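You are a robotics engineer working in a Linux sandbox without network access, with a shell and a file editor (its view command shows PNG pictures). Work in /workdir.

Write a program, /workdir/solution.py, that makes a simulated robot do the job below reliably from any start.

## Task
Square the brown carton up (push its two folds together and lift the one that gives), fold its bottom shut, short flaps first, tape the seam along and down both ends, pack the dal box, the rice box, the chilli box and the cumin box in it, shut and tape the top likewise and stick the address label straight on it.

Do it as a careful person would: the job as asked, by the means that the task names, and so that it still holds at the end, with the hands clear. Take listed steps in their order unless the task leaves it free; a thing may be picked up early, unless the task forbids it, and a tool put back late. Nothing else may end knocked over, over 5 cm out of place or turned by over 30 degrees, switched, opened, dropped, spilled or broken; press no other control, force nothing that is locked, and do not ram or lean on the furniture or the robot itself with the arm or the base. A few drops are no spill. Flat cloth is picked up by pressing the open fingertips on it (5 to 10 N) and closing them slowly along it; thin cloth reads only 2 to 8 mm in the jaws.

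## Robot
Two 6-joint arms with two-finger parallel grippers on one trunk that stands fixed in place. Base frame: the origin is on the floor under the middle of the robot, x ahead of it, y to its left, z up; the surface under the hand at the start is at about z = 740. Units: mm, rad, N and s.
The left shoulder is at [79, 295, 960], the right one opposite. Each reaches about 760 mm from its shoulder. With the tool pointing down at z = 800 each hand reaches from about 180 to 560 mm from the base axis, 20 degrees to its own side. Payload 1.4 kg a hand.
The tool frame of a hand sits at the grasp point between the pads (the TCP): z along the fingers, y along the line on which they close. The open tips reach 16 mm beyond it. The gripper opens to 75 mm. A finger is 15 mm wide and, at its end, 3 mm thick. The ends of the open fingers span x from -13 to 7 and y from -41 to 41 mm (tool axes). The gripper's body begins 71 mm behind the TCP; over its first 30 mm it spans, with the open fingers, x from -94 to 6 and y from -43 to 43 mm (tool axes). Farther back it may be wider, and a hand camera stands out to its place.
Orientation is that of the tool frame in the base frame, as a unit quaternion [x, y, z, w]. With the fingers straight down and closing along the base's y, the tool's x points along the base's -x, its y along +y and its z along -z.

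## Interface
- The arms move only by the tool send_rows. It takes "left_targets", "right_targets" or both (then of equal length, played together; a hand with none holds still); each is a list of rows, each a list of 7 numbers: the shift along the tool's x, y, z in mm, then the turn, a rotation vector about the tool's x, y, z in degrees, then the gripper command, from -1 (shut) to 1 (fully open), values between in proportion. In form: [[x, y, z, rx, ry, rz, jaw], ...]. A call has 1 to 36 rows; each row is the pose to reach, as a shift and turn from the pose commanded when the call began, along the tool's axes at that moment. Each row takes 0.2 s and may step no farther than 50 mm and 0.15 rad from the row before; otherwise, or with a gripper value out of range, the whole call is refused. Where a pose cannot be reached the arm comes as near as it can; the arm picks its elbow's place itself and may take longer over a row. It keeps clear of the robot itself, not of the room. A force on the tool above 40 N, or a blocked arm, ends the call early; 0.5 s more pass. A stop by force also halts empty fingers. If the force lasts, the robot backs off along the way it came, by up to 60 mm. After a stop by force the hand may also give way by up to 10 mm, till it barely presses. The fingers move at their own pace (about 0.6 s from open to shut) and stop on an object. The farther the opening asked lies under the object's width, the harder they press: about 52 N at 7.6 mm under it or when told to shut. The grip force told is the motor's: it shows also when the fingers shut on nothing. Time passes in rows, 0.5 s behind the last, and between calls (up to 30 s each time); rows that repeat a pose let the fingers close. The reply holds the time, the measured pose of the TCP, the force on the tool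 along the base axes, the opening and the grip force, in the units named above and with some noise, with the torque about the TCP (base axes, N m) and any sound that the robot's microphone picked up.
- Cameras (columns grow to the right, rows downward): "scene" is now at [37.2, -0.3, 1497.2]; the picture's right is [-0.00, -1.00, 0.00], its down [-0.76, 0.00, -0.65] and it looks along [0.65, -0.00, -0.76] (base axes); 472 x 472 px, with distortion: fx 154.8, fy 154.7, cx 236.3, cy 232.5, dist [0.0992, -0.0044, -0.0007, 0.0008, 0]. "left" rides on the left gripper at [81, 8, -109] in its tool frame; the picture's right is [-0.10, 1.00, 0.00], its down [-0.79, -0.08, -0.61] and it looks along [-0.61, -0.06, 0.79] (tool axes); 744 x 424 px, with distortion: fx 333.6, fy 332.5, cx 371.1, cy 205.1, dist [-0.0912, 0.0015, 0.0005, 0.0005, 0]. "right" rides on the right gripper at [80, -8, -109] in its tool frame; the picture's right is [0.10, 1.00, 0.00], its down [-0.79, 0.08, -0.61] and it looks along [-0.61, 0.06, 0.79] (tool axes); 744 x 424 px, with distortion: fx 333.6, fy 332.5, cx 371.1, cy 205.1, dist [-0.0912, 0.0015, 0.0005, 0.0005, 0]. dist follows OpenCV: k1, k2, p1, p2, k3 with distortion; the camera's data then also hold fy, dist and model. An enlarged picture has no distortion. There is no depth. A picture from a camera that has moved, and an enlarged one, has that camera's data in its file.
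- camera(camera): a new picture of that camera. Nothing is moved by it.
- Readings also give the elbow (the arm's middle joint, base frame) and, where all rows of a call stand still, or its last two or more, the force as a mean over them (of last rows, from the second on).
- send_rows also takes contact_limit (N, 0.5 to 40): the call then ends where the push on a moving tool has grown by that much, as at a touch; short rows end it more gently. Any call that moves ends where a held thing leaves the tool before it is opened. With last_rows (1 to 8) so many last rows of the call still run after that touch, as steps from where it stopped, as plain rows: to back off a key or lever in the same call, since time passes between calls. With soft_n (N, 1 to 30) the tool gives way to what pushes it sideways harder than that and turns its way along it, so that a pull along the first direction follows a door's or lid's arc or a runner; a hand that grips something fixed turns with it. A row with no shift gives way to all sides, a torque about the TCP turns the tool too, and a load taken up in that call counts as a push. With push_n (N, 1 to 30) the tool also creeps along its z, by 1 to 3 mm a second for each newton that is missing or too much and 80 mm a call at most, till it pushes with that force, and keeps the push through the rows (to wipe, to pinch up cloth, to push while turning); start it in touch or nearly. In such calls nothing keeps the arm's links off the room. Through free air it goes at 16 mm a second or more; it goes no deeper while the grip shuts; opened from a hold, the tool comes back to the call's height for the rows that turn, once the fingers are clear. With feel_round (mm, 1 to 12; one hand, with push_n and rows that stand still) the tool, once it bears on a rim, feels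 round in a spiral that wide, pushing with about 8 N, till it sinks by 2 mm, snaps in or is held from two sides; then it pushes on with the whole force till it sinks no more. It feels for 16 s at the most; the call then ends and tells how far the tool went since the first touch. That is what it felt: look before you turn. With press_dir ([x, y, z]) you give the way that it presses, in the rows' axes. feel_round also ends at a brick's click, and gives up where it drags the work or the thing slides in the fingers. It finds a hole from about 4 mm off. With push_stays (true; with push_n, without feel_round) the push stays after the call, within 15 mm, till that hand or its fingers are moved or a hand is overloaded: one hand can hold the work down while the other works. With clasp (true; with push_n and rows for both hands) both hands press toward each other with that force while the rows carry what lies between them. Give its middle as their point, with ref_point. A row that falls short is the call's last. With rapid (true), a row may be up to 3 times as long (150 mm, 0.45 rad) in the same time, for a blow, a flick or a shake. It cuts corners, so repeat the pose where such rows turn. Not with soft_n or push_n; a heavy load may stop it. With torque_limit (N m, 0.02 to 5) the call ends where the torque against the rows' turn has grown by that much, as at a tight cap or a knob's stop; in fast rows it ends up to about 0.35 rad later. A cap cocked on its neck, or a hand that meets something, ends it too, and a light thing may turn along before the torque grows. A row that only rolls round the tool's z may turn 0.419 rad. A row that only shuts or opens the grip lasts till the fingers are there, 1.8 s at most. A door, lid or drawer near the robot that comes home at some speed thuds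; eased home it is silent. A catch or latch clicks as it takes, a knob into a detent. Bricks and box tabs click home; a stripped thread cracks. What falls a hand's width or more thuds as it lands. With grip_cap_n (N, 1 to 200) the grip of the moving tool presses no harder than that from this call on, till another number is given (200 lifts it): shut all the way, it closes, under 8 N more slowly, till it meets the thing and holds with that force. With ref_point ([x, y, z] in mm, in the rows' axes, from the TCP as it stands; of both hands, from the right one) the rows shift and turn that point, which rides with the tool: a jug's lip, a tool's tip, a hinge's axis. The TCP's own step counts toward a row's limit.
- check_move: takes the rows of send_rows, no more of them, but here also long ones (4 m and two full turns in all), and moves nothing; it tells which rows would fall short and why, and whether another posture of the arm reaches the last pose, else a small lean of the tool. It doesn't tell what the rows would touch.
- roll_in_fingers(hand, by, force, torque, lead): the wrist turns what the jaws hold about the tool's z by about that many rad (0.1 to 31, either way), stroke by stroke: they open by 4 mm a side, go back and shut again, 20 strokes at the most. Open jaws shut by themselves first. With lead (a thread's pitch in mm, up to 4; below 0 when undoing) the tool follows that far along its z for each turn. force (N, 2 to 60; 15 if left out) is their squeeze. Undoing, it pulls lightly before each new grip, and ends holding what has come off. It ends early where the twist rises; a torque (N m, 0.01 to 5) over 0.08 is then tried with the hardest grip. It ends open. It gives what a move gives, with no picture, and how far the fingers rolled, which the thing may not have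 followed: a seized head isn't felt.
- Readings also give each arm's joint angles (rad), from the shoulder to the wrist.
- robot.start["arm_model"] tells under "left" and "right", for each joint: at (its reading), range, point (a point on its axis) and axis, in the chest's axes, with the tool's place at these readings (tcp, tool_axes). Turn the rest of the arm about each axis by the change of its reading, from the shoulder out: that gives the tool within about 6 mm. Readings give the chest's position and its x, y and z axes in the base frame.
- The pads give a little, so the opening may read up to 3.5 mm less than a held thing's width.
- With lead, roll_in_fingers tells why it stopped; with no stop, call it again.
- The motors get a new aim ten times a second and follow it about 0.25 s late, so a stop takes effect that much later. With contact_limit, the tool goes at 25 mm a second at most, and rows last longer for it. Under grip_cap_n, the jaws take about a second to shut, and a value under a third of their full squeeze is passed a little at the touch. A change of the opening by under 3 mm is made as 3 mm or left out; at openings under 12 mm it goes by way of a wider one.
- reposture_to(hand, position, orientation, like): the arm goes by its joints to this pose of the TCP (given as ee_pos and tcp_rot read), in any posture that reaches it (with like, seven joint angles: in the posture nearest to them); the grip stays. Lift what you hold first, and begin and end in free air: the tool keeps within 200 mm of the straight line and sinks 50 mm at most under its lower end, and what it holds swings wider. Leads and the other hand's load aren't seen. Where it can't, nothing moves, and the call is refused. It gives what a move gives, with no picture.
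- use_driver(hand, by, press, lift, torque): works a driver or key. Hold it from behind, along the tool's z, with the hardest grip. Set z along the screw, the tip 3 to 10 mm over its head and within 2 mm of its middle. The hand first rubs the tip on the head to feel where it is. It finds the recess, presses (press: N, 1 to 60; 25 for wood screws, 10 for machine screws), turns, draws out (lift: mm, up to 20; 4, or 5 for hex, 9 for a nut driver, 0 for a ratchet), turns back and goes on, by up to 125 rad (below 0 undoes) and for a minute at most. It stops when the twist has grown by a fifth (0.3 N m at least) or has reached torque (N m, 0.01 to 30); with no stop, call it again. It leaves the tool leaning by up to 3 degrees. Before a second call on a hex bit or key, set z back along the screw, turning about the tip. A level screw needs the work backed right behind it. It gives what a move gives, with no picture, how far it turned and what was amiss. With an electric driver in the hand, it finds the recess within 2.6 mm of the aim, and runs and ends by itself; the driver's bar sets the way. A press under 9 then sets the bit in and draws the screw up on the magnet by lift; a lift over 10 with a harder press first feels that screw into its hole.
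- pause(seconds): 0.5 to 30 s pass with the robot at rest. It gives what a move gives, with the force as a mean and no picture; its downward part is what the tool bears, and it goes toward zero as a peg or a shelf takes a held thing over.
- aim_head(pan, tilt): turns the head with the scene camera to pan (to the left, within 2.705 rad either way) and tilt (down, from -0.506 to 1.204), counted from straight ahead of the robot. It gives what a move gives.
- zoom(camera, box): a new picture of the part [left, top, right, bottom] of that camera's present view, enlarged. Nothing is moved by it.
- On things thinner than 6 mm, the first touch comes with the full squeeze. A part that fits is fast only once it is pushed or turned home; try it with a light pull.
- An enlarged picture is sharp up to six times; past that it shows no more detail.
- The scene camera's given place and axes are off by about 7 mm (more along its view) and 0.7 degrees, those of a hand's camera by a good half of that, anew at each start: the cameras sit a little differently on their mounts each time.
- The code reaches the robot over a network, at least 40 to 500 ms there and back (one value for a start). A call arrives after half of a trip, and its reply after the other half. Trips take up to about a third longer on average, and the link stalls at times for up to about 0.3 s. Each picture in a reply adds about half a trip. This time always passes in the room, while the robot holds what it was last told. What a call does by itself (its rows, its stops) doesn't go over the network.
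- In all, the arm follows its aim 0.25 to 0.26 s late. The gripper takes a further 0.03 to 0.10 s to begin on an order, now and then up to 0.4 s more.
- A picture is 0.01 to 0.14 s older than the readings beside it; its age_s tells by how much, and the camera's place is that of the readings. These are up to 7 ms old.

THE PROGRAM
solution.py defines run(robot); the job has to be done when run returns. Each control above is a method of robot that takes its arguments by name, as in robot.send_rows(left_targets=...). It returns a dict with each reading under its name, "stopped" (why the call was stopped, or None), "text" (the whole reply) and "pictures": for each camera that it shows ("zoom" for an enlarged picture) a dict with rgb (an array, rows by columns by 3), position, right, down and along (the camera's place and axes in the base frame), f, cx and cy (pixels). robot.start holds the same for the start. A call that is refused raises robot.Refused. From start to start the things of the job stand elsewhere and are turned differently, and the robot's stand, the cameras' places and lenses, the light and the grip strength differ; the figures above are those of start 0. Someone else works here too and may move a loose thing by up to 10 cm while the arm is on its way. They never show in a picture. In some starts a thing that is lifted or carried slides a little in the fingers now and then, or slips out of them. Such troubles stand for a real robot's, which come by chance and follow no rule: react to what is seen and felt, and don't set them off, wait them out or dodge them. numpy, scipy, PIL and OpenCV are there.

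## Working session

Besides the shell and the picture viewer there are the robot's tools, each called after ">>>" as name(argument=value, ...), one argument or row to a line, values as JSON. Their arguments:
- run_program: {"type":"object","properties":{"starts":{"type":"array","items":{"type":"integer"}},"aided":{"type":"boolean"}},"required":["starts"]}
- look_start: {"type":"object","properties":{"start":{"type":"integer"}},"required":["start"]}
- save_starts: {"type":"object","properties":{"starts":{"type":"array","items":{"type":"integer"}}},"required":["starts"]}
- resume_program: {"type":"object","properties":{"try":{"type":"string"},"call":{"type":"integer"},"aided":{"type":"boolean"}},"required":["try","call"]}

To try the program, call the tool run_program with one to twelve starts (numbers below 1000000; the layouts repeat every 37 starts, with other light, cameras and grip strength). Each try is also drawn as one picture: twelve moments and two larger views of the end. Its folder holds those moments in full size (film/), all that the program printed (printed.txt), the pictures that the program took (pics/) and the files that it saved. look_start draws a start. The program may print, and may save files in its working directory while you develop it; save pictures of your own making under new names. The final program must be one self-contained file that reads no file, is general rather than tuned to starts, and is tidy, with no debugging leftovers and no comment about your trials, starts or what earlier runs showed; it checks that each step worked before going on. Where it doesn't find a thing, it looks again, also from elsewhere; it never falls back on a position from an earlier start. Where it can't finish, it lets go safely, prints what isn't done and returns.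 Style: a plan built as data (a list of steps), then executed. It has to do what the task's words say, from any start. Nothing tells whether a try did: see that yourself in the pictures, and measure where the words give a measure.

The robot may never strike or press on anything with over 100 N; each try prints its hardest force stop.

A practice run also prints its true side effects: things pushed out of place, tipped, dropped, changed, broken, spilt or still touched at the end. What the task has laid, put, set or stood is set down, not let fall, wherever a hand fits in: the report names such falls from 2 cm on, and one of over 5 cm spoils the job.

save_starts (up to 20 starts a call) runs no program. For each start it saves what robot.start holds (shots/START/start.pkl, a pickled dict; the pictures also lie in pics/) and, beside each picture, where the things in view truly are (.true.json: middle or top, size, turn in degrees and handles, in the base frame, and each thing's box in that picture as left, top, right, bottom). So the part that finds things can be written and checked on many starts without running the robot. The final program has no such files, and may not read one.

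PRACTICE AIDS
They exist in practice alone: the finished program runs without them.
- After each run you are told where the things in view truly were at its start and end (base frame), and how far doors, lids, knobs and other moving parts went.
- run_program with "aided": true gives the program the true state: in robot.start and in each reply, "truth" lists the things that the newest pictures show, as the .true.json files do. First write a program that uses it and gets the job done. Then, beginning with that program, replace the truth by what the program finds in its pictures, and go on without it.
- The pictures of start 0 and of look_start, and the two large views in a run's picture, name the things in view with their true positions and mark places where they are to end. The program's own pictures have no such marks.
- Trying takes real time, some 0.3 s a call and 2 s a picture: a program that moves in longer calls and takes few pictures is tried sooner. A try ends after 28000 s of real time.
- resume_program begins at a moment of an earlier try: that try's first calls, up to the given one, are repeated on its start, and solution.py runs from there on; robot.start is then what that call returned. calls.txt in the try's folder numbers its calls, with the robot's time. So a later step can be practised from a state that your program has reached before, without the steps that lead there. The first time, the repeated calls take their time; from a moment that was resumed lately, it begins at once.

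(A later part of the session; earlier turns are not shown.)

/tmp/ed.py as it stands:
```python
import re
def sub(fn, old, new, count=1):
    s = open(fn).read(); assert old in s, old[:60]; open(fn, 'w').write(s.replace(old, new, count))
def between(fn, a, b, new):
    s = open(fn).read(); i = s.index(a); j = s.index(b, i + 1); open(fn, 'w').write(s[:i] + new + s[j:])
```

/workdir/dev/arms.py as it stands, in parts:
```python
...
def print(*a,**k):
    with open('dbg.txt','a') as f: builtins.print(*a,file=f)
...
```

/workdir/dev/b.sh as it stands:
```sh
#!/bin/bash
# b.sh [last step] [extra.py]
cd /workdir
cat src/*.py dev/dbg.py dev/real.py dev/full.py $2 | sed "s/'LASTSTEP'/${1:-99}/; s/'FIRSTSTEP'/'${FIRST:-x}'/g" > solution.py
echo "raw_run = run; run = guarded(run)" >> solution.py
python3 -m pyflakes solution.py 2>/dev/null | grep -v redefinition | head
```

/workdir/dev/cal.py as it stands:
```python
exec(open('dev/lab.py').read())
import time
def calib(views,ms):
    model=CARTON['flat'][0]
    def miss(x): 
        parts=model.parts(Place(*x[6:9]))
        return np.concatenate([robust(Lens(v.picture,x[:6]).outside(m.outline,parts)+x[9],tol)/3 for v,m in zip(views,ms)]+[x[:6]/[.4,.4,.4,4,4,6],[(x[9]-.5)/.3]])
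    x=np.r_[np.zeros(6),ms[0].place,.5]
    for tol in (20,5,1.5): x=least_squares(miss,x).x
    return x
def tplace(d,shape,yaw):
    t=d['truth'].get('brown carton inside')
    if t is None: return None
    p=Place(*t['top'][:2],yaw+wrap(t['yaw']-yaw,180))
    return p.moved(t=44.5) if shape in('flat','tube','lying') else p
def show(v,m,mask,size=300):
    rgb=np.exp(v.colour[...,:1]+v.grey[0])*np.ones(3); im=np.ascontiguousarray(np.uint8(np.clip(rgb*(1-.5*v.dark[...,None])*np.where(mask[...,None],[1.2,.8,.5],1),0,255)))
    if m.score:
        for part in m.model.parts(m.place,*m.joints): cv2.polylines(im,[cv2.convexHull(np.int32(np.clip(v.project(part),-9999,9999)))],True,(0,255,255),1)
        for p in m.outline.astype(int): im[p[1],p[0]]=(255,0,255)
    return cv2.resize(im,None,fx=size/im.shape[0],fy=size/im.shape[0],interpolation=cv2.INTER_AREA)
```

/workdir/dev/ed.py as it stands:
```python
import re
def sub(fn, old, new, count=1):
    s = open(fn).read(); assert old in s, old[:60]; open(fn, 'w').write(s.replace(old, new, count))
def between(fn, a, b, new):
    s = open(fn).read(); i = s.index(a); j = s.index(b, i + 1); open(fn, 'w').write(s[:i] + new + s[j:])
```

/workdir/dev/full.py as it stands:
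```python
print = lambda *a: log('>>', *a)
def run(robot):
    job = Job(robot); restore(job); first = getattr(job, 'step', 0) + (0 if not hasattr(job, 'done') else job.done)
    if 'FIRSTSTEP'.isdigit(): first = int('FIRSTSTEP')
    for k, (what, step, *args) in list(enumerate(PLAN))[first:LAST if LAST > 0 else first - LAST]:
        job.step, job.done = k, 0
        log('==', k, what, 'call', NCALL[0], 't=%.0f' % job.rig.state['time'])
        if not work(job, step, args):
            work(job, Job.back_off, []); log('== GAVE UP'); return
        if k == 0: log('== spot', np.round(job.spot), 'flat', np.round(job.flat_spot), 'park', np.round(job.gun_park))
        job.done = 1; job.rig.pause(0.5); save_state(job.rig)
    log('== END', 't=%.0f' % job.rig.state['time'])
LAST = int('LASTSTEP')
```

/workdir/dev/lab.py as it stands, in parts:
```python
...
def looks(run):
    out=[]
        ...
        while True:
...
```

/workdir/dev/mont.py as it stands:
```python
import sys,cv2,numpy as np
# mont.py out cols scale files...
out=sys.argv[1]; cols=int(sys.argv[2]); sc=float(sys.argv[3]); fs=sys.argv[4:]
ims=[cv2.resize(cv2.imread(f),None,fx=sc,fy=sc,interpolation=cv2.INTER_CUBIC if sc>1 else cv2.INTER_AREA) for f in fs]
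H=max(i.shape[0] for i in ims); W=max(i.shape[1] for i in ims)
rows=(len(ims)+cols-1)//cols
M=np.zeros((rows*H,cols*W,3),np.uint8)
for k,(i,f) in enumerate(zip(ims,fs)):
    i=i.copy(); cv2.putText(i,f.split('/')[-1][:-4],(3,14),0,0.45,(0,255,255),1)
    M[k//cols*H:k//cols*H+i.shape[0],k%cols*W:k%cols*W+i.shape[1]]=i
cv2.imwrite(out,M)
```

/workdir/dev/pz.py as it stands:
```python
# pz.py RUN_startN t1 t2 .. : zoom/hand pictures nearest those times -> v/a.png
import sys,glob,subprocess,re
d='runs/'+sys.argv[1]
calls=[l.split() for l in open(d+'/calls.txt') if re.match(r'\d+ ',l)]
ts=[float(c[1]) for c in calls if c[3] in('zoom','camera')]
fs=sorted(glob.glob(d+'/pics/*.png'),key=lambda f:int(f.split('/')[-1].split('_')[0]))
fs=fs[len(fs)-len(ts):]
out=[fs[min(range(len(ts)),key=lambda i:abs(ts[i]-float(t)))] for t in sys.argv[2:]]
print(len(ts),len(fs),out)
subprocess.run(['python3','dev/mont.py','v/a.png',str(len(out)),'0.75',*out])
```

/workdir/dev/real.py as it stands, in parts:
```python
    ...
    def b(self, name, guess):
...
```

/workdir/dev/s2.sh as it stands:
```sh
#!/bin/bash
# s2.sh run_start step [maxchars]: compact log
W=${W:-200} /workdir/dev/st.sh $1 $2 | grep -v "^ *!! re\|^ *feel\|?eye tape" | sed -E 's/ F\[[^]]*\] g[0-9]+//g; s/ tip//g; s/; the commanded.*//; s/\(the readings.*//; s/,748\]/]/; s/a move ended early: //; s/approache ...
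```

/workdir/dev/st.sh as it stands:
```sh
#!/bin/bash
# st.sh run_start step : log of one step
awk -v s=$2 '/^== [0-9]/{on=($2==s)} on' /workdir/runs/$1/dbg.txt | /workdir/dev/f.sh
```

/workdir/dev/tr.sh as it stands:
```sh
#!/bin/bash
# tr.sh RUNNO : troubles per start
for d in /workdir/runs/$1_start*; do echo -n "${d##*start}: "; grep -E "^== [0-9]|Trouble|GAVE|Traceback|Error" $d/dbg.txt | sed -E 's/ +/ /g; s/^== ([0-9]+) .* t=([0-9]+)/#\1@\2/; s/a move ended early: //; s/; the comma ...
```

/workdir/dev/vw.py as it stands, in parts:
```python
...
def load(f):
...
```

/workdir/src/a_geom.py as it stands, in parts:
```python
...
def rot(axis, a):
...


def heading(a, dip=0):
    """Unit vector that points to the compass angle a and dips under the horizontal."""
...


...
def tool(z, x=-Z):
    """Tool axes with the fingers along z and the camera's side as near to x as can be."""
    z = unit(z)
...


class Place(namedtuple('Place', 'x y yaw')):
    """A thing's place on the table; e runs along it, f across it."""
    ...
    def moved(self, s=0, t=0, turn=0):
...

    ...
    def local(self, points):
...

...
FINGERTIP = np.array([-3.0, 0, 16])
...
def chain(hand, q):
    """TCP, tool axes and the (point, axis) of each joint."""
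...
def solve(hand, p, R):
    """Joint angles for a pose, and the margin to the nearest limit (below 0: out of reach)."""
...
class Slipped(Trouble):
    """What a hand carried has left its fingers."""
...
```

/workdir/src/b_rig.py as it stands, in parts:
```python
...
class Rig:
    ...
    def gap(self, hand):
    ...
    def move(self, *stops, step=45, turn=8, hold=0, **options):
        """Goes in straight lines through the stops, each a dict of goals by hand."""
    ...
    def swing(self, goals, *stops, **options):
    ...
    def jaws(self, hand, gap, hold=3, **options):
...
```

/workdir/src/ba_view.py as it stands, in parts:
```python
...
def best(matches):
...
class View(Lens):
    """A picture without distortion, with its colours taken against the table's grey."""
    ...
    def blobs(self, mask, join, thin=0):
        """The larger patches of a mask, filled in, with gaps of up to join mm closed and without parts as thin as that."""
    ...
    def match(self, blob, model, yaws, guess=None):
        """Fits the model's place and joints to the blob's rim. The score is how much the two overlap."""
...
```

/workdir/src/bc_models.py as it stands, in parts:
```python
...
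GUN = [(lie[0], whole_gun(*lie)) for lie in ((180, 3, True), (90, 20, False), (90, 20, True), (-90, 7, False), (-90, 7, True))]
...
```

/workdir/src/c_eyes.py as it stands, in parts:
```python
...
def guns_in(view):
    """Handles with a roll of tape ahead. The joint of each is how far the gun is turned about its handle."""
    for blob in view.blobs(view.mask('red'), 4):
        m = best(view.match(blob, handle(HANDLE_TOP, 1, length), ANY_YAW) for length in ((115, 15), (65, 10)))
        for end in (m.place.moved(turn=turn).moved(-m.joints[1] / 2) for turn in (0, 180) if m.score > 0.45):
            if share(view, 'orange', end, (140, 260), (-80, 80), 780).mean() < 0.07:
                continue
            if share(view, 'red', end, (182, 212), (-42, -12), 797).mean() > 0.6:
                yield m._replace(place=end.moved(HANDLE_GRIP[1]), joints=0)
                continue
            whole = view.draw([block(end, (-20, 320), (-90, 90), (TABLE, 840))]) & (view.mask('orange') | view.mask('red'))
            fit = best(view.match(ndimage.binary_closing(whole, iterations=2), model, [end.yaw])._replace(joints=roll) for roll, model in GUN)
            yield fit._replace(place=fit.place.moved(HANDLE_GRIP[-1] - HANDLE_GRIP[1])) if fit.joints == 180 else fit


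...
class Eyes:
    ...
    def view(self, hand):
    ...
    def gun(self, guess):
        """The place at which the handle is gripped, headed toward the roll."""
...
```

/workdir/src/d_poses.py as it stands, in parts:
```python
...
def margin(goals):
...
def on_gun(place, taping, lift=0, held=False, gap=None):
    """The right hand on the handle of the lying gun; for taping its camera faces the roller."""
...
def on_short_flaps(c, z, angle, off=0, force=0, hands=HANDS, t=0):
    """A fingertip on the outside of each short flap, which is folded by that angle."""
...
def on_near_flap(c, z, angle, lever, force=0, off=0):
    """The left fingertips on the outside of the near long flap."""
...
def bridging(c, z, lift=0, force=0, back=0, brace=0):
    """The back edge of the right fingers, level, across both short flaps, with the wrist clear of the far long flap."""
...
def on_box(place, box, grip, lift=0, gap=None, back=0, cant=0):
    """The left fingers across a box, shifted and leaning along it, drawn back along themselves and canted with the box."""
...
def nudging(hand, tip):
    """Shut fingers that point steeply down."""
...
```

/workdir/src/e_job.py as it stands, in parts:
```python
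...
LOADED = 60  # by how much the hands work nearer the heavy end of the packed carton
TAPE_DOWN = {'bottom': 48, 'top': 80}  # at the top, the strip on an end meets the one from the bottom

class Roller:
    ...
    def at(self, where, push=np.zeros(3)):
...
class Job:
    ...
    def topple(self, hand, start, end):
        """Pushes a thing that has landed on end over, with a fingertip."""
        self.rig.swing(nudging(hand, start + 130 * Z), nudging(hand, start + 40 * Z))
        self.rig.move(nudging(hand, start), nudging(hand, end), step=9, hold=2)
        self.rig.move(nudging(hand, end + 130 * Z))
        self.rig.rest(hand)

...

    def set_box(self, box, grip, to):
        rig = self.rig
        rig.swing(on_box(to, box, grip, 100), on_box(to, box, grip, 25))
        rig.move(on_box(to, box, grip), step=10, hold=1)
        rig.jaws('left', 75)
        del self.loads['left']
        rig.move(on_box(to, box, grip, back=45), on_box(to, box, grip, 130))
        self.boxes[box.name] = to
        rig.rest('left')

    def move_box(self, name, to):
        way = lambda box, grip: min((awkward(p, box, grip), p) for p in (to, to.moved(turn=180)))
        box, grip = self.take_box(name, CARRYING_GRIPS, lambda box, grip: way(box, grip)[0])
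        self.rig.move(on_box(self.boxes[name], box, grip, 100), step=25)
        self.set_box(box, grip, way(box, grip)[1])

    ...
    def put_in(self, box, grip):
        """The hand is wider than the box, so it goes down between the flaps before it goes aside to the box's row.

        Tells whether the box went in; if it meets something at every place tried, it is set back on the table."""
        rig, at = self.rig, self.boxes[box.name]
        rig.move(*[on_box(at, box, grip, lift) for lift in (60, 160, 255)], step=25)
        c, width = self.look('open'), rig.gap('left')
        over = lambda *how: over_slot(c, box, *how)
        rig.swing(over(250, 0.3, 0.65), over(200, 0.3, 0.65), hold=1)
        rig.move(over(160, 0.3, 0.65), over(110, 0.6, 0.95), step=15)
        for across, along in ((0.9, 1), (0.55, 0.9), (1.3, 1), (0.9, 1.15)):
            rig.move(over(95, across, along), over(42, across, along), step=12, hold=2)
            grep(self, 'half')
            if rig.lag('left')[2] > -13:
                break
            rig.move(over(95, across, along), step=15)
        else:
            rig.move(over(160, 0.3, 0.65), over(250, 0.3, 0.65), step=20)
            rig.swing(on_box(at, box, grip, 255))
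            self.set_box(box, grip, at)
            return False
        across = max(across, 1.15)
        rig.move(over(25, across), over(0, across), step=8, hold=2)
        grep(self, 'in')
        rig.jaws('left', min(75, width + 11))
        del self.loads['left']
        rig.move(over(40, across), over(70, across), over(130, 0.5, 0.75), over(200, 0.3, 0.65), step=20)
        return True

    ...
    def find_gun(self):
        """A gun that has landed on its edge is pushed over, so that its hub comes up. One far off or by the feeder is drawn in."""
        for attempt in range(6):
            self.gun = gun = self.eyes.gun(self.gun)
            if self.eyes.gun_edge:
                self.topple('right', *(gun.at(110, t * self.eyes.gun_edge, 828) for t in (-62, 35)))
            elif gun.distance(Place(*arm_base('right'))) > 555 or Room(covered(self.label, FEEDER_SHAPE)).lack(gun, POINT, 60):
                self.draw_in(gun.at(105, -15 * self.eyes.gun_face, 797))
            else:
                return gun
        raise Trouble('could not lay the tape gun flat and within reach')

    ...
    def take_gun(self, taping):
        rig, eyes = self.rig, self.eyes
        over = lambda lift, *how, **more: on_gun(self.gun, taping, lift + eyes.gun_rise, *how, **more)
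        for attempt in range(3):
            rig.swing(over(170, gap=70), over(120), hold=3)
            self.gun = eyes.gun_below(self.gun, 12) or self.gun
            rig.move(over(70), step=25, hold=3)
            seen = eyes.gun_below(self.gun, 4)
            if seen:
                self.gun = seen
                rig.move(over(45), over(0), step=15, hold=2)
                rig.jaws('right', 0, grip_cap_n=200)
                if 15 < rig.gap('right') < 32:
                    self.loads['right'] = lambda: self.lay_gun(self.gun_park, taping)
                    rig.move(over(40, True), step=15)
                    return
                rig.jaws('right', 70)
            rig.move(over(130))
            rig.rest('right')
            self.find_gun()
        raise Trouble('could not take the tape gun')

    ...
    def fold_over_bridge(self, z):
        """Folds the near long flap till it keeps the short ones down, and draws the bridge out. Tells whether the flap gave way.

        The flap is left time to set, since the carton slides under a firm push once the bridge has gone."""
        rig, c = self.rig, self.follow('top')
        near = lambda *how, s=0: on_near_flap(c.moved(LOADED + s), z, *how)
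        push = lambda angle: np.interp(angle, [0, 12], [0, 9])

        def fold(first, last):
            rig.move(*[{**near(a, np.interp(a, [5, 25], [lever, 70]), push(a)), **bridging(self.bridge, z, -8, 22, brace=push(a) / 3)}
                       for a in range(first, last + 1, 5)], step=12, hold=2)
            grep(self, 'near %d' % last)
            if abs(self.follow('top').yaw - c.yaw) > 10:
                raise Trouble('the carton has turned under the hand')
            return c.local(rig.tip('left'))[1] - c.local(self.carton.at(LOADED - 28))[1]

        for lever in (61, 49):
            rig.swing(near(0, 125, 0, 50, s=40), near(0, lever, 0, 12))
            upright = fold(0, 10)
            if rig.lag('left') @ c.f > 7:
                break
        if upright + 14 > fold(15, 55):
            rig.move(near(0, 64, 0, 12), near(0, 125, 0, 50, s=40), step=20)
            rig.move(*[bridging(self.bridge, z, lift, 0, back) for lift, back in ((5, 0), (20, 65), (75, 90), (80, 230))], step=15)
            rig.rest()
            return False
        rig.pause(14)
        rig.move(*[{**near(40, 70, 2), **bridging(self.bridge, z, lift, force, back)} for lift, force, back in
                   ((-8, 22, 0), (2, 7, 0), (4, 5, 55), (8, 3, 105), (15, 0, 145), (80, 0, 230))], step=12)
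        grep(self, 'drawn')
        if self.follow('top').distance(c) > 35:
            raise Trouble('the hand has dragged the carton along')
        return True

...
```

View /workdir/v/a.png

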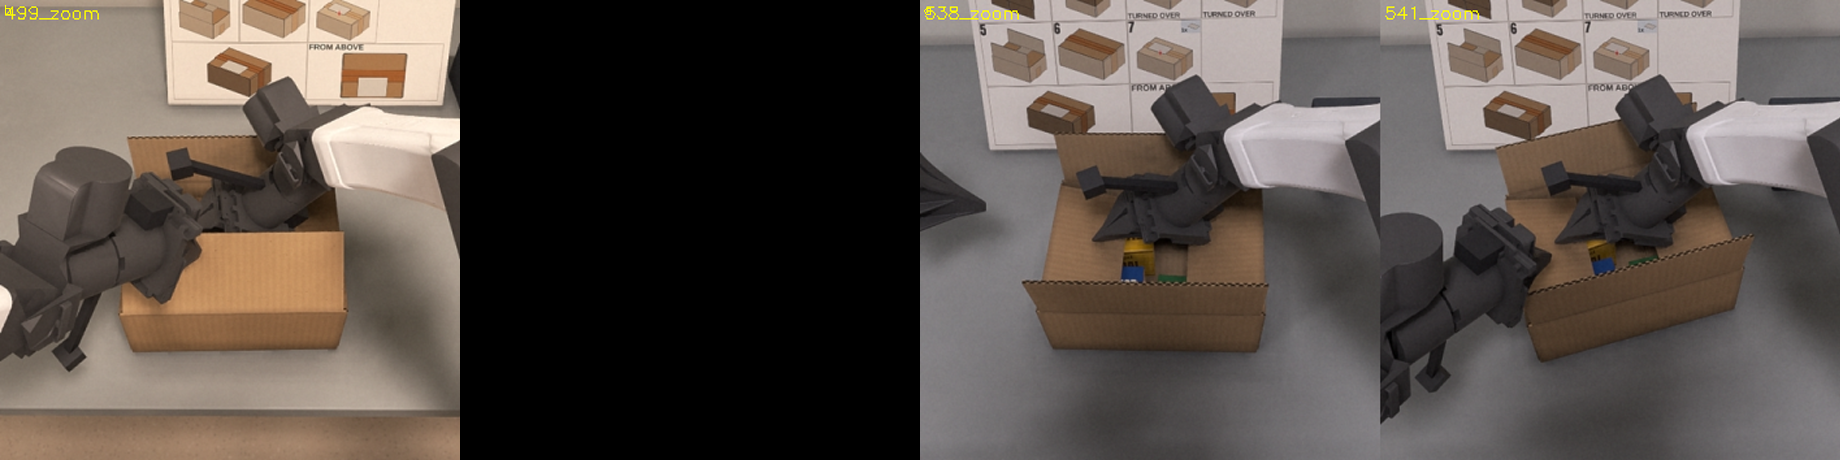

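```bash
cd /workdir && python3 - <<'E'
exec(open('dev/cal.py').read())
c=Place(422,33,88); z=845
a=on_short_flaps(c,z+20,20,70,hands=['left'],t=-20)['left']; b=on_near_flap(c.moved(100),z,0,125,0,50)['left']
qa,qb=solve('left',a.p,a.R)[0],solve('left',b.p,b.R)[0]
for k in np.linspace(0,1,6):
    p,R=chain('left',qa+(qb-qa)*k)[:2]; tip=p+R@FINGERTIP; cam=p+R@[81,8,-109]
    print(c.local(tip).round(),round(tip[2]-z),' cam',c.local(cam).round(),round(cam[2]-z))
def bridging2(c,z,yaw,roll,el,tip):
    axis = heading(c.yaw + yaw, el); R = rot(axis, roll) @ tool(axis, Z)
    return c.at(*tip,z-8) - R @ [-6, 0, 16],R
for spot in (Place(420,0,90),Place(440,60,97),Place(400,-40,84)):
  print(spot)
  for yaw,roll,tip in ((-4,-16,(74,22)),(-14,-16,(74,42)),(-14,-10,(74,46)),(-20,-10,(74,56)),(-20,-4,(74,60)),(-20,-16,(74,52))):
    p,R=bridging2(spot,z,yaw,roll,52.8,tip); L=lambda v:np.r_[spot.local(p+R@v),(p+R@v)[2]-z].round().astype(int)
    A,B=L([6,-43,-71]),L([-94,-43,-71]); ang=min([np.degrees(np.arctan2(q[1]+83,q[2])) for q in np.linspace(A,B,50) if np.hypot(q[1]+83,q[2])<88]+[99])
    q,m=solve('right',p-[0,0,0],R)
    print(yaw,roll,'front',A,'far',L([-94,43,-71]),L([-94,43,-101]),'wrist',L([0,0,-180]),'flap',round(ang),q.round(),round(m))
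E
```

```text
[169. -20.] 102  cam [306. -53.] 49
[134. -54.] 98  cam [278. -89.] 70
[112. -82.] 97  cam [ 255. -128.] 86
[  95. -105.] 101  cam [ 232. -168.] 92
[  82. -124.] 111  cam [ 207. -205.] 87
[  72. -141.] 125  cam [ 178. -236.] 76
Place(x=420, y=0, yaw=90)
-4 -16 front [ 24 -26  61] far [-41  80  17] [-59  78  41] wrist [-40  12 152] flap 43 [ 31.  43.  91.  23.  60. 116.] 2
-14 -16 front [ 34 -14  61] far [-49  79  17] [-67  75  41] wrist [-36  13 152] flap 53 [ 32.  42.  94.  16.  65. 126.] -8
-14 -10 front [37 -9 64] far [-52  74  13] [-70  70  37] wrist [-36  17 152] flap 57 [ 32.  42.  94.  16.  65. 132.] -14
-20 -10 front [43 -3 64] far [-54  71  13] [-71  64  37] wrist [-33  16 152] flap 61 [ 33.  41.  95.  13.  68. 139.] -21
-20 -4 front [46  3 67] far [-56  65  10] [-73  59  34] wrist [-33  21 152] flap 62 [ 33.  41.  95.  13.  69. 145.] -27
-20 -16 front [40 -8 61] far [-52  76  17] [-69  70  41] wrist [-32  11 152] flap 59 [ 33.  41.  95.  13.  68. 133.] -15
Place(x=440, y=60, yaw=97)
-4 -16 front [ 24 -26  61] far [-41  80  17] [-59  78  41] wrist [-40  12 152] flap 43 [ 36.  56.  66.  36.  60. 113.] 5
-14 -16 front [ 34 -14  61] far [-49  79  17] [-67  75  41] wrist [-36  13 152] flap 53 [ 36.  54.  70.  28.  64. 124.] -6
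-14 -10 front [37 -9 64] far [-52  74  13] [-70  70  37] wrist [-36  17 152] flap 57 [ 36.  54.  70.  28.  64. 130.] -12
-20 -10 front [43 -3 64] far [-54  71  13] [-71  64  37] wrist [-33  16 152] flap 61 [ 37.  53.  73.  24.  67. 136.] -18
-20 -4 front [46  3 67] far [-56  65  10] [-73  59  34] wrist [-33  21 152] flap 62 [ 37.  53.  72.  24.  67. 142.] -24
-20 -16 front [40 -8 61] far [-52  76  17] [-69  70  41] wrist [-32  11 152] flap 59 [ 37.  53.  73.  24.  67. 130.] -12
Place(x=400, y=-40, yaw=84)
-4 -16 front [ 24 -26  61] far [-41  80  17] [-59  78  41] wrist [-40  12 152] flap 43 [ 28.  35. 106.  14.  62. 119.] -1
-14 -16 front [ 34 -14  61] far [-49  79  17] [-67  75  41] wrist [-36  13 152] flap 53 [ 29.  34. 108.   8.  67. 129.] -11
-14 -10 front [37 -9 64] far [-52  74  13] [-70  70  37] wrist [-36  17 152] flap 57 [ 29.  34. 108.   8.  67. 135.] -17
-20 -10 front [43 -3 64] far [-54  71  13] [-71  64  37] wrist [-33  16 152] flap 61 [ 30.  33. 109.   5.  70. 142.] -24
-20 -4 front [46  3 67] far [-56  65  10] [-73  59  34] wrist [-33  21 152] flap 62 [ 30.  33. 109.   5.  70. 148.] -30
-20 -16 front [40 -8 61] far [-52  76  17] [-69  70  41] wrist [-32  11 152] flap 59 [ 30.  33. 109.   5.  70. 135.] -17
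```

```bash
cd /workdir && dev/s2.sh 109_start49 19 2300; dev/tr.sh 109 | cut -c1-330
```

```text
== 19 tape one end and half the seam of the top call 454 t=1145;touch t=1187 l[438 83 854] e[44 -41 96] | r[493 -21 956] e[-5 -1 -24] i:([461,31],90) ftf:75.5; roller true [-42 168] 787 err [167 -3 31];goal {'r': [581, -23, 897]} t=1197 l[438 76 872] e[0 0 0] | r[598 -7 976] e[0 0 0] i:([461,31],90) ftf:59.2; roller true [12 270] 807 err [117 -8 24];>> Trouble: stopped in row 5 (right hand): the arm was blocked (hand on something outside);far t=1260 l[370 -31 830] e[1 0 1] | r[483 -11 895] e[34 27 112] i:([471,33],93) ftf:50.8 btf:52.8;held t=1274 l[466 87 882] e[72 -36 126] | r[483 -11 895] e[34 27 112] i:([471,33],93) ftf:52.3 btf:52.9;held t=1287 l[468 89 848] e[73 -34 93] | r[477 -13 853] e[27 25 71] i:([478,33],93);shut t=1294 l[468 89 848] e[73 -34 93] i:([478,33],93); moved tape gun [360 -500 -114] [336 -467 63]; search 0 775 right; search 1 775 right; search 0 775 right; search 1 775 right; search 0 775 right;>> Trouble: could not take the tape gun;clasped t=1409 l[467 160 816] e[7 24 0] | r[485 -95 816] e[12 -30 1] C:([391,28,792],94,90) ftf:52.6 btf:52.8;rolled t=1412 l[455 158 816] e[17 27 -7] | r[446 -98 816] e[3 -22 -7] C:([366,35,792],87,90) ftf:52.6 btf:52.8;down t=1414 l[456 158 815] e[18 27 7] | r[447 -98 815] e[4 -22 6] C:([366,35,792],87,90) ftf:52.6 btf:52.8;far t=1454 l[359 -27 831] e[1 0 2] | r[476 -13 895] e[39 27 112] C:([376,28,792],92,90) ftf:52.9 btf:51.1;held t=1468 l[473 91 852] e[83 -31 95] | r[478 -17 852] e[40 23 71] C:([395,29,792],90,90) btf:82.3;shut t=1476 l[463 90 848] e[73 -33 92] C:([395,29,792],90,90); search 0 775 right; search 0 775 right; search 1 775 right; search 2 775 right;touch t=1600 l[484 86 848] e[70 -35 97] | r[505 -168 1015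] e[-1 -1 -10] C:([395,29,792],90,90); roller true [-33 21] 859 err [19 13 -13];side t=1613 l[484 86 848] e[70 -35 97] | r[594 -142 978] e[4 -16 -34] C:([395,29,792],90,90); roller true [-16 126] 816 err [38 8 -16]; roller true [-137 10] 814 err [40 5 -17];top t=1635 l[479 81 848] e[66 -34 94] | r[479 -113 1013] e[10 7 53] C:([395,29,792],90,90); roller true [17 14] 858 err [39 10 -9];mid t=1641 l[479 81 848] e[66 -34 94] | r[479 -246 1010] e[6 7 36] C:([395,29,792],90,90); roller true [-110 8] 858 err [38 16 -8];wall t=1649 l[479 81 849] e[66 -34 94] | r[478 -265 985] e[1 -27 -45] C:([395

44: #3@230 cannot find the tape gun; #3@230 cannot find the tape gun; #3@230 cannot find the tape gun; #3@230 == GAVE UP; 
46: 
47: 
48: #18@1257 the carton has turned under the hand; #18@1257  21 (left hand): force at 40 N ; #18@1257  15 (left hand): force at 46 N ; #18@1257 == GAVE UP; 
49: #19@1145  5 (right hand): the arm was blocked (hand on something outside); #19@1145 could not take the tape gun; 
50: 
51: 
52: 
75: #18@1179  19 (left hand): force at 42 N ; #18@1179 the hand has dragged the carton along; #18@1179 the near long flap did not fold; #18@1179 == GAVE UP; 
79: 
99: 
```

```bash
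cd /workdir && grep -n "gun" runs/109_start49/err.txt | awk '$1+0>0' | sed -n '/:11[4-9][0-9] \|:1[2-6][0-9][0-9] /p' | cut -c1-110; python3 - <<'E'
exec(open('dev/cal.py').read())
L=looks('109_start49')
last=None
for l in L:
    t=l['truth'].get('red tape gun')
    s=t and (t['centre'],t['yaw'],t['tilt'])
    if s!=last and t and l['time']>1000: print(round(l['time']),l['name'],s); last=s
E
python3 dev/pz.py 109_start49 1146 1197 1296 1330 | tail -1
```

```text
84:1145 tape gun None 0.91 0 [ 351. -505.  248.] None
85:1156 tape gun None hand12 rise 0 [ 356. -507.  247.] [-1. -3. -1.]
86:1158 tape gun None hand4 rise 0 [ 357. -505.  247.] [-3. -3. -1.]
92:1294 tape gun None 0.75 180 [ 336. -467.   63.] None
93:1302 tape gun None hand12 rise 0 [ 343. -458.   63.] [ 3.  5. -1.]
94:1305 tape gun None hand4 rise 0 [ 343. -454.   63.] [ 7.  3. -1.]
95:1325 tape gun None 0.76 180 [ 320. -460.   59.] [-9. -1. -0.]
96:1334 tape gun None hand12 rise 0 [ 326. -451.   58.] [ 3.  3. -1.]
97:1336 tape gun None hand4 rise 0 [ 326. -450.   58.] [ 4.  3. -0.]
98:1356 tape gun None 0.71 180 [ 305. -449.   56.] [-8. -2. -1.]
99:1365 tape gun None hand12 rise 0 [ 312. -441.   56.] [ 4.  3. -0.]
100:1367 tape gun None hand4 rise 0 [ 313. -441.   56.] [ 5.  5. -0.]
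101:1380 tape gun None 0.74 180 [ 292. -444.   53.] [-10.  -2.  -0.]
107:1476 tape gun None 0.73 180 [ 280. -437.   50.] [-9. -3. -1.]
108:1486 tape gun None hand12 rise 0 [ 293. -432.   50.] [ 3.  3. -1.]
109:1488 tape gun None hand4 rise 0 [ 293. -432.   50.] [ 3.  3. -1.]
110:1501 tape gun None 0.73 180 [ 276. -433.   47.] [-10.  -3.  -1.]
111:1508 tape gun None hand12 rise 0 [ 289. -428.   46.] [ 3.  3. -2.]
112:1510 tape gun None hand4 rise 0 [ 289. -427.   46.] [ 3.  3. -2.]
113:1535 tape gun None 0.71 180 [ 277. -426.   49.] [-9. -2. -1.]
114:1544 tape gun None hand12 rise 0 [ 288. -421.   48.] [ 3.  3. -2.]
115:1546 tape gun None hand4 rise 0 [ 289. -420.   49.] [ 3.  3. -1.]
116:1568 tape gun None 0.82 180 [ 366. -494.  245.] [-10.  -2.  -2.]
117:1576 tape gun None hand12 rise 0 [ 364. -505.  246.] [ 1. -4. -1.]
118:1578 tape gun None hand4 rise 0 [ 364. -502.  246.] [-1. -3. -1.]
1156 tape gun ([348.0, -564.0, 769.0], -112.0, 0)
1164 carton ([347.0, -561.0, 803.0], -112.0, 1)
1228 carton ([409.0, -414.0, 767.0], 67.0, 176)
1228 carton ([407.0, -414.0, 767.0], 67.0, 176)
1302 tape gun ([380.0, -410.0, 767.0], 64.0, 174)
1305 tape gun ([380.0, -411.0, 767.0], 64.0, 176)
1325 tape gun ([372.0, -409.0, 767.0], 59.0, 176)
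1334 tape gun ([368.0, -407.0, 767.0], 59.0, 175)
1336 tape gun ([369.0, -408.0, 767.0], 58.0, 176)
1356 tape gun ([359.0, -401.0, 767.0], 57.0, 176)
1365 tape gun ([357.0, -401.0, 767.0], 56.0, 176)
1367 tape gun ([355.0, -400.0, 767.0], 56.0, 175)
1380 tape gun ([350.0, -398.0, 767.0], 53.0, 176)
1394 carton ([346.0, -397.0, 767.0], 52.0, 176)
1394 carton ([345.0, -396.0, 767.0], 52.0, 176)
1423 carton ([341.0, -394.0, 767.0], 51.0, 176)
1455 carton ([341.0, -395.0, 767.0], 51.0, 176)
1501 tape gun ([339.0, -393.0, 767.0], 48.0, 176)
1535 tape gun ([337.0, -384.0, 767.0], 50.0, 176)
1568 tape gun ([321.0, -553.0, 769.0], -113.0, 180)
1584 carton ([323.0, -552.0, 803.0], -114.0, 179)
1678 carton ([331.0, -574.0, 767.0], -112.0, 176)
1818 carton ([334.0, -574.0, 803.0], -112.0, 177)
1916 carton ([334.0, -561.0, 767.0], -111.0, 176)
2054 tape gun ([481.0, -561.0, 767.0], 12.0, 176)
235 235 ['runs/109_start49/pics/510_zoom.png', 'runs/109_start49/pics/533_zoom.png', 'runs/109_start49/pics/567_zoom.png', 'runs/109_start49/pics/588_zoom.png']
```

View /workdir/v/a.png

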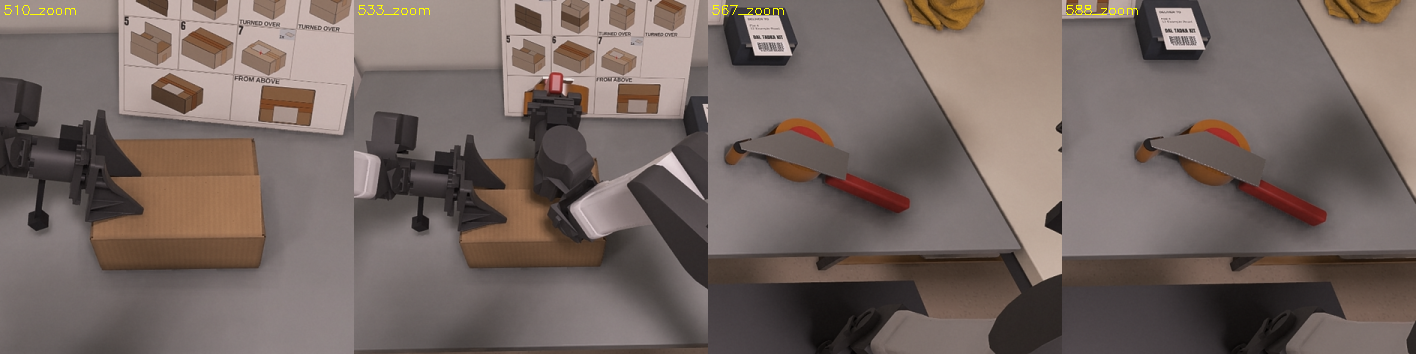

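```bash
cd /workdir && python3 - <<'E'
exec(open('dev/cal.py').read())
import pickle
def states(fn):
    with open(fn,'rb') as f:
        while True:
            try: yield pickle.load(f)
            except EOFError: return
for e in states('runs/109_start49/state2.pkl'):
    if 1300<e[0]<1316 or 1545<e[0]<1553:
        g=e[2]['right'][2]; print(round(e[0]),e[1][3:].round(),np.round(g[0]),'z',g[1][:,2].round(2),'x',g[1][:,0].round(2),g[2])
for P in (Place(343,-454,63),Place(289,-420,49)):
  for t in (False,True): print(t,round(margin(on_gun(P,t)),1), on_gun(P,t)['right'].R[:,2].round(2), round(margin(on_gun(Place(360,-500,-114),t)),1))
E
python3 dev/pz.py 109_start49 1305 1546| tail -1
```

```text
1302 [ 326. -490.  884.] [ 325. -489.  883.] z [-0.  0. -1.] x [-0.45 -0.89 -0.  ] 70
1305 [ 332. -482.  833.] [ 331. -480.  833.] z [ 0. -0. -1.] x [-0.46 -0.89 -0.  ] 70
1307 [ 332. -477.  765.] [ 332. -476.  763.] z [-0.  0. -1.] x [-0.46 -0.89  0.  ] 70
1309 [ 333. -477.  765.] [ 332. -476.  763.] z [-0.  0. -1.] x [-0.46 -0.89  0.  ] 0
1311 [ 333. -477.  765.] [ 332. -476.  763.] z [-0.  0. -1.] x [-0.46 -0.89  0.  ] 70
1312 [ 330. -476.  890.] [ 332. -476.  893.] z [ 0. -0. -1.] x [-0.46 -0.89 -0.  ] 70
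1546 [ 271. -438.  834.] [ 272. -439.  833.] z [ 0. -0. -1.] x [-0.66 -0.75 -0.  ] 70
1549 [ 274. -442.  766.] [ 272. -439.  763.] z [ 0. -0. -1.] x [-0.66 -0.75 -0.  ] 70
1551 [ 272. -440.  764.] [ 272. -439.  763.] z [ 0. -0. -1.] x [-0.66 -0.75 -0.  ] 0
1552 [ 268. -439.  802.] [ 280. -439.  807.] z [ 0.03  0.01 -1.  ] x [-0.66 -0.75 -0.03] 0
False 29.8 [ 0. -0. -1.] 40.6
True 37.3 [-0.  0. -1.] 25.3
False 38.4 [ 0. -0. -1.] 40.6
True 24.4 [ 0. -0. -1.] 25.3
235 235 ['runs/109_start49/pics/571_right.png', 'runs/109_start49/pics/702_right.png']
```

View /workdir/v/a.png

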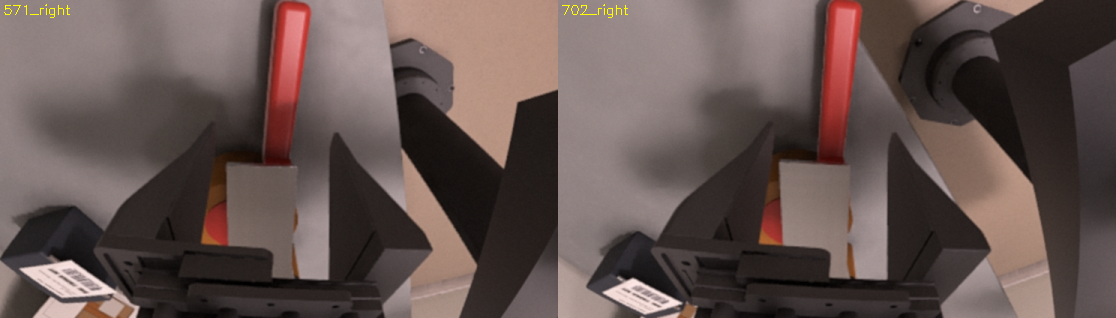

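```bash
cd /workdir && cat > /tmp/e1.py <<'E'
exec(open('dev/ed.py').read())
J='src/e_job.py'
# held check
sub(J,'''    def set_box(self, box, grip, to):
        rig = self.rig
        rig.swing(on_box(to, box, grip, 100), on_box(to, box, grip, 25))
        rig.move(on_box(to, box, grip), step=10, hold=1)
        rig.jaws('left', 75)
''','''    def carry(self, *stops, **options):
        self.rig.move(*stops, **options)
        if self.rig.gap('left') < 25:
            raise Slipped('the box is not in the fingers')

    def set_box(self, box, grip, to):
        rig = self.rig
        rig.swing(on_box(to, box, grip, 100), on_box(to, box, grip, 25))
        self.carry(on_box(to, box, grip), step=10, hold=1)
        rig.jaws('left', 75)
''')
sub(J,"self.rig.move(on_box(self.boxes[name], box, grip, 100), step=25)","self.carry(on_box(self.boxes[name], box, grip, 100), step=25)")
sub(J,"rig.move(*[on_box(at, box, grip, lift) for lift in (60, 160, 255)], step=25)","self.carry(*[on_box(at, box, grip, lift) for lift in (60, 160, 255)], step=25)")
sub(J,"rig.move(over(160, 0.3, 0.65), over(110, 0.6, 0.95), step=15)","self.carry(over(160, 0.3, 0.65), over(110, 0.6, 0.95), step=15)")
sub(J,"rig.move(over(25, across), over(0, across), step=8, hold=2)","self.carry(over(25, across), over(0, across), step=8, hold=2)")
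# topple
sub(J,'''"""Pushes a thing that has landed on end over, with a fingertip."""''','''"""Pushes a thing that has landed on end over, with a fingertip that rises with the edge."""''')
sub(J,"self.rig.move(nudging(hand, start), nudging(hand, end), step=9, hold=2)","self.rig.move(nudging(hand, start), nudging(hand, (start + end) / 2), nudging(hand, end + 16 * Z), step=9, hold=2)")
sub(J,"self.topple('right', *(gun.at(110, t * self.eyes.gun_edge, 828) for t in (-62, 35)))","self.topple('right', *(gun.at(110, t * self.eyes.gun_edge, 834 - 6 * self.eyes.gun_edge) for t in (-62, 35)))")
# flipped gun
sub(J,'''                self.gun = seen
                rig.move(over(45)''','''                short_of_plate = (12 + 6 * attempt) * (eyes.gun_face < 0 and not taping)
                self.gun = seen.moved(-short_of_plate)
                rig.move(over(45)''')
# near flap approach and withdrawal
sub(J,'''        for lever in (61, 49):
            rig.swing(near(0, 125, 0, 50, s=40), near(0, lever, 0, 12))''','''        rig.swing(near(0, 135, 0, 60, s=140))
        for lever in (61, 49):
            rig.move(near(0, 125, 0, 50, s=40), near(0, lever, 0, 12))''')
sub(J,'''            rig.move(*[bridging(self.bridge, z, lift, 0, back) for lift, back in ((5, 0), (20, 65), (75, 90), (80, 230))], step=15)''',
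'''            rig.move(*[bridging(self.bridge, z, *way) for way in BRIDGE_OUT], step=15)''')
sub(J,'''        rig.move(*[{**near(40, 70, 2), **bridging(self.bridge, z, lift, force, back)} for lift, force, back in
                   ((-8, 22, 0), (2, 7, 0), (4, 5, 55), (8, 3, 105), (15, 0, 145), (80, 0, 230))], step=12)''',
'''        rig.move(*[{**near(40, 70, 2), **bridging(self.bridge, z, *way)} for way in BRIDGE_OUT], step=12)''')
sub(J,"TAPE_DOWN = {","BRIDGE_OUT = (-8, 22, 0), (0, 5, 0), (15, 0, 0), (50, 0, 20), (75, 0, 70), (80, 0, 230)  # lift, force and way back\nTAPE_DOWN = {")
sub(J,"keeps the short ones down, and draws the bridge out.","keeps the short ones down, and lifts the bridge out.")
# gun mask
sub('src/c_eyes.py','''            fit = best(view.match(ndimage.binary_closing(whole, iterations=2), model, [end.yaw])._replace(joints=roll) for roll, model in GUN)
''','''            wholes = ndimage.binary_closing(whole, iterations=2), np.any(view.blobs(whole, 16), 0)
            fit = best(view.match(blob, model, [end.yaw], end.moved(95))._replace(joints=roll) for blob in wholes for roll, model in GUN)
''')
E
python3 /tmp/e1.py && cat > /tmp/t3.py <<'E'
exec(open('dev/cal.py').read())
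import json,time
from PIL import Image
def pic(R,n):
    d=json.load(open('runs/%s/pics/%s.json'%(R,n))); d={k:(np.array(v) if isinstance(v,list) else v) for k,v in d.items()}
    d['rgb']=np.array(Image.open('runs/%s/pics/%s.png'%(R,n)).convert('RGB')); return d
for R,ns in (('109_start44',('157_zoom','158_zoom','165_zoom','166_zoom')),('104_start25',('399_zoom','400_zoom','412_zoom')),('109_start49',('567_zoom','588_zoom'))):
    l=[l for l in looks(R) if l['time']>200 and l.get('fix') is not None][-1]
    for n in ns:
        try: v=View(pic(R,n),l['fix'],l['grey'])
        except Exception as e: continue
        t=time.time(); m=best(guns_in(v)); print(R,n,round(m.score,2),m.score and np.round(m.place),m.joints,round(time.time()-t,1))
for spot in (Place(420,0,90),Place(440,60,97),Place(400,-40,84)):
    print([round(margin(bridging(spot,845,*w))) for w in BRIDGE_OUT],[round(margin(bridging(spot,845,*w))) for w in ((-8, 22, 0), (2, 7, 0), (4, 5, 55), (8, 3, 105), (15, 0, 145))], round(margin(on_near_flap(spot.moved(200),845,0,135,0,60))))
E
python3 /tmp/t3.py
```

```text
109_start44 157_zoom 0.77 [ 309. -474.  293.] -90 1.3
109_start44 158_zoom 0.77 [ 309. -474.  293.] -90 1.4
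109_start44 165_zoom 0.75 [ 345. -455.  313.] -90 1.2
109_start44 166_zoom 0 0 None 0.0
104_start25 399_zoom 0.83 [ 670. -420.  245.] 90 1.3
104_start25 400_zoom 0.82 [ 670. -420.  245.] 90 1.4
104_start25 412_zoom 0.83 [ 670. -419.  245.] 90 1.4
109_start49 567_zoom 0.79 [ 338. -464.   63.] 180 1.4
109_start49 588_zoom 0.78 [ 321. -456.   58.] 180 1.9
[2, 2, 2, 2, 4, 22] [2, 2, 5, 9, 12] 10
[5, 5, 4, 4, 5, 17] [5, 5, 7, 10, 12] 11
[1, 1, 1, 1, 1, 25] [1, 1, 2, 7, 11] 11
```

```bash
cd /workdir && sed -i 's/np.any(view.blobs(whole, 16), 0)/sum(view.blobs(whole, 16), whole)/' src/c_eyes.py && sed -n 126,136p runs/109_start44/calls.txt && FIRST=3 dev/b.sh -1
```

```text
126 250.7 s send_rows
127 251.6 s send_rows
128 254.3 s send_rows
129 254.5 s zoom
130 255.6 s zoom
131 258.7 s send_rows
132 263.0 s send_rows
133 264.4 s send_rows
134 266.7 s send_rows
135 266.9 s zoom
136 267.9 s zoom
```

>>> resume_program(
  try="109_start44",
  call=134,
  aided=true,
)

```text
start 44: the program ran to its end; ended at 430 s after 64 calls; force stops 0; side effects: none; picture: runs/110_start44/film.png
truly, at the start (base frame, mm): brown carton middle [455.0, 3.0, 742.0], turned -85.0 degrees; dal box middle [325.0, 212.0, 773.0], turned 136.0 degrees; brown carton inside top [411.0, -1.0, 828.0], turned -85.0 degrees; rice box middle [560.0, 304.0, 773.0], turned 102.0 degrees; chilli box middle [635.0, 34.0, 770.0], turned -93.0 degrees; cumin box middle [468.0, 210.0, 770.0], turned 0.0 degrees; address label middle [659.0, -411.0, 815.0], turned -89.0 degrees; brown carton back bottom flap middle [378.0, -175.0, 752.0], turned to 0.0 degrees (shut 90.0, open 0.0); brown carton front bottom flap middle [362.0, -6.0, 742.0], turned to 0.0 degrees (shut 90.0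, open 0.0); brown carton left bottom flap middle [362.0, 30.0, 749.0], turned to 0.0 degrees (shut 90.0, open 0.0); brown carton back wall middle [471.0, -166.0, 752.0], turned to 178.0 degrees (shut 90.0, open 0.0); brown carton left wall middle [452.0, 38.0, 749.0], turned to 2.0 degrees (shut 90.0, open 0.0); brown carton back top flap middle [565.0, -157.0, 752.0], turned to 0.0 degrees (shut 90.0, open 0.0); brown carton front top flap middle [549.0, 12.0, 742.0], turned to 0.0 degrees (shut 90.0, open 0.0); brown carton left top flap middle [541.0, 47.0, 749.0], turned to 0.0 degrees (shut 90.0, open 0.0)
truly, at the end (base frame, mm): brown carton middle [456.0, 37.0, 742.0], turned -91.0 degrees; dal box middle [595.0, 384.0, 773.0], turned 92.0 degrees; brown carton inside top [411.0, 38.0, 828.0], turned -91.0 degrees; rice box middle [378.0, 423.0, 773.0], turned 1.0 degrees; chilli box middle [503.0, 420.0, 770.0], turned 180.0 degrees; cumin box middle [281.0, 406.0, 770.0], turned -88.0 degrees; address label middle [659.0, -411.0, 815.0], turned -89.0 degrees; red tape gun middle [351.0, -559.0, 769.0], turned -117.0 degrees
truly, parts that move: brown carton back bottom flap turns from 90 (shut) to 0 (open) degrees: 0 at the start, 0 to 0 on the way, 0 at the end; brown carton front bottom flap turns from 90 (shut) to 0 (open) degrees: 0 at the start, 0 to 0 on the way, 0 at the end; brown carton left bottom flap turns from 90 (shut) to 0 (open) degrees: 0 at the start, 0 to 0 on the way, -0 at the end; brown carton back wall turns from 90 (shut) to 0 (open) degrees: 178 at the start, 45 to 178 on the way, 87.9 at the end; brown carton left wall turns from 90 (shut) to 0 (open) degrees: 2 at the start, 2 to 135 on the way, 93.6 at the end; brown carton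 back top flap turns from 90 (shut) to 0 (open) degrees: 0 at the start, 0 to 0 on the way, 0 at the end; brown carton front top flap turns from 90 (shut) to 0 (open) degrees: 0 at the start, 0 to 0 on the way, 0 at the end; brown carton left top flap turns from 90 (shut) to 0 (open) degrees: 0 at the start, 0 to 0 on the way, -0 at the end
```

```bash
cd /workdir && dev/s2.sh 110_start44 3 900; grep gun runs/110_start44/err.txt | cut -c1-90; FIRST=18 dev/b.sh -1
```

```text
== 3 lay the tape gun ready call 0 t=267; moved tape gun [387 -523 12] [346 -457 -47];>> Trouble: could not lay the tape gun flat and within reach; moved tape gun [343 -291 58] [300 -270 67];== END t=430;

267 tape gun None 0.76 -90 [ 346. -457.  -47.] [ 8. 16. -2.]
281 tape gun None 0.76 -90 [ 357. -439.  -34.] [ 4. 16. -0.]
295 tape gun None 0.82 -90 [ 374. -423.  338.] [ 9. 20. -1.]
308 tape gun None 0.82 -90 [ 382. -399.  351.] [10. 18. -2.]
322 tape gun None 0.84 -90 [ 378. -373.    6.] [ 4. 18. -0.]
335 tape gun None 0.83 -90 [ 375. -348.   22.] [ 5. 20. -0.]
349 tape gun None 0.85 -90 [ 364. -324.   37.] [ 4. 20. -0.]
363 tape gun None 0.83 -90 [ 351. -298.   52.] [ 8. 21. -1.]
378 tape gun None 0.81 -90 [ 343. -291.   58.] [ 8. 21. -1.]
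393 tape gun None 0.91 0 [ 300. -270.   67.] None
399 tape gun None hand12 rise 0 [ 296. -271.   70.] [-2.  1.  4.]
402 tape gun None hand4 rise 0 [ 296. -269.   69.] [-1. -0.  3.]
428 tape gun None 0.90 0 [ 365. -502.  242.] [-2. -4. -1.]
```

>>> resume_program(
  try="109_start48",
  call=481,
  aided=true,
)

```text
start 48: the program ran to its end; ended at 1865 s after 169 calls; force stops 0; side effects: none; picture: runs/111_start48/film.png
truly, at the start (base frame, mm): dal box middle [279.0, 425.0, 773.0], turned -20.0 degrees; brown carton inside top [337.0, 115.0, 828.0], turned -90.0 degrees; rice box middle [567.0, 187.0, 773.0], turned -68.0 degrees; chilli box middle [505.0, 316.0, 770.0], turned -74.0 degrees; cumin box middle [583.0, 342.0, 770.0], turned 98.0 degrees; address label middle [587.0, -245.0, 815.0], turned -90.0 degrees; brown carton back bottom flap middle [288.0, -55.0, 752.0], turned to 0.0 degrees (shut 90.0, open 0.0); brown carton back wall middle [382.0, -55.0, 752.0], turned to 178.0 degrees (shut 90.0, open 0.0); brown carton front bottom flap middle [288.0, 115.0, 742.0], turned to 0.0 degrees (shut 90.0, open 0.0); brown carton left bottom flap middle [292.0, 150.0, 749.0], turned to 0.0 degrees (shut 90.0, open 0.0); brown carton left wall middle [382.0, 150.0, 749.0], turned to 2.0 degrees (shut 90.0, open 0.0); brown carton back top flap middle [476.0, -55.0, 752.0], turned to 0.0 degrees (shut 90.0, open 0.0); brown carton front top flap middle [476.0, 115.0, 742.0], turned to 0.0 degrees (shut 90.0, open 0.0); brown carton left top flap middle [472.0, 150.0, 749.0], turned to 0.0 degrees (shut 90.0, open 0.0); red tape gun middle [391.0, -361.0, 769.0], turned 10.0 degrees
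truly, at the end (base frame, mm): brown carton middle [280.0, 14.0, 792.0], turned 93.0 degrees; dal box middle [393.0, 76.0, 780.0], turned -82.0 degrees; brown carton inside top [366.0, 18.0, 748.0], turned 93.0 degrees; rice box middle [325.0, 81.0, 780.0], turned -87.0 degrees; chilli box middle [352.0, 472.0, 762.0], turned -46.0 degrees; cumin box middle [322.0, -32.0, 777.0], turned 88.0 degrees; address label middle [586.0, -246.0, 815.0], turned -89.0 degrees; red tape gun middle [390.0, -444.0, 769.0], turned 38.0 degrees
truly, parts that move: brown carton back bottom flap turns from 90 (shut) to 0 (open) degrees: 0 at the start, -0.4 to 90.4 on the way, 90 at the end; brown carton back wall turns from 90 (shut) to 0 (open) degrees: 178 at the start, 45 to 178 on the way, 88.2 at the end; brown carton front bottom flap turns from 90 (shut) to 0 (open) degrees: 0 at the start, 0 to 90.3 on the way, 90 at the end; brown carton left bottom flap turns from 90 (shut) to 0 (open) degrees: 0 at the start, 0 to 152.3 on the way, 89.7 at the end; brown carton left wall turns from 90 (shut) to 0 (open) degrees: 2 at the start, 2 to 135 on the way, 91.8 at the end; brown carton back top flap turns from 90 (shut) to 0 (open) degrees: 0 at the start, -11.1 to 6.2 on the way, 1.2 at the end; brown carton front top flap turns from 90 (shut) to 0 (open) degrees: 0 at the start, -18.4 to 90.3 on the way, 51.4 at the end; brown carton left top flap turns from 90 (shut) to 0 (open) degrees: 0 at the start, -0.4 to 111.3 on the way, 85.9 at the end
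```

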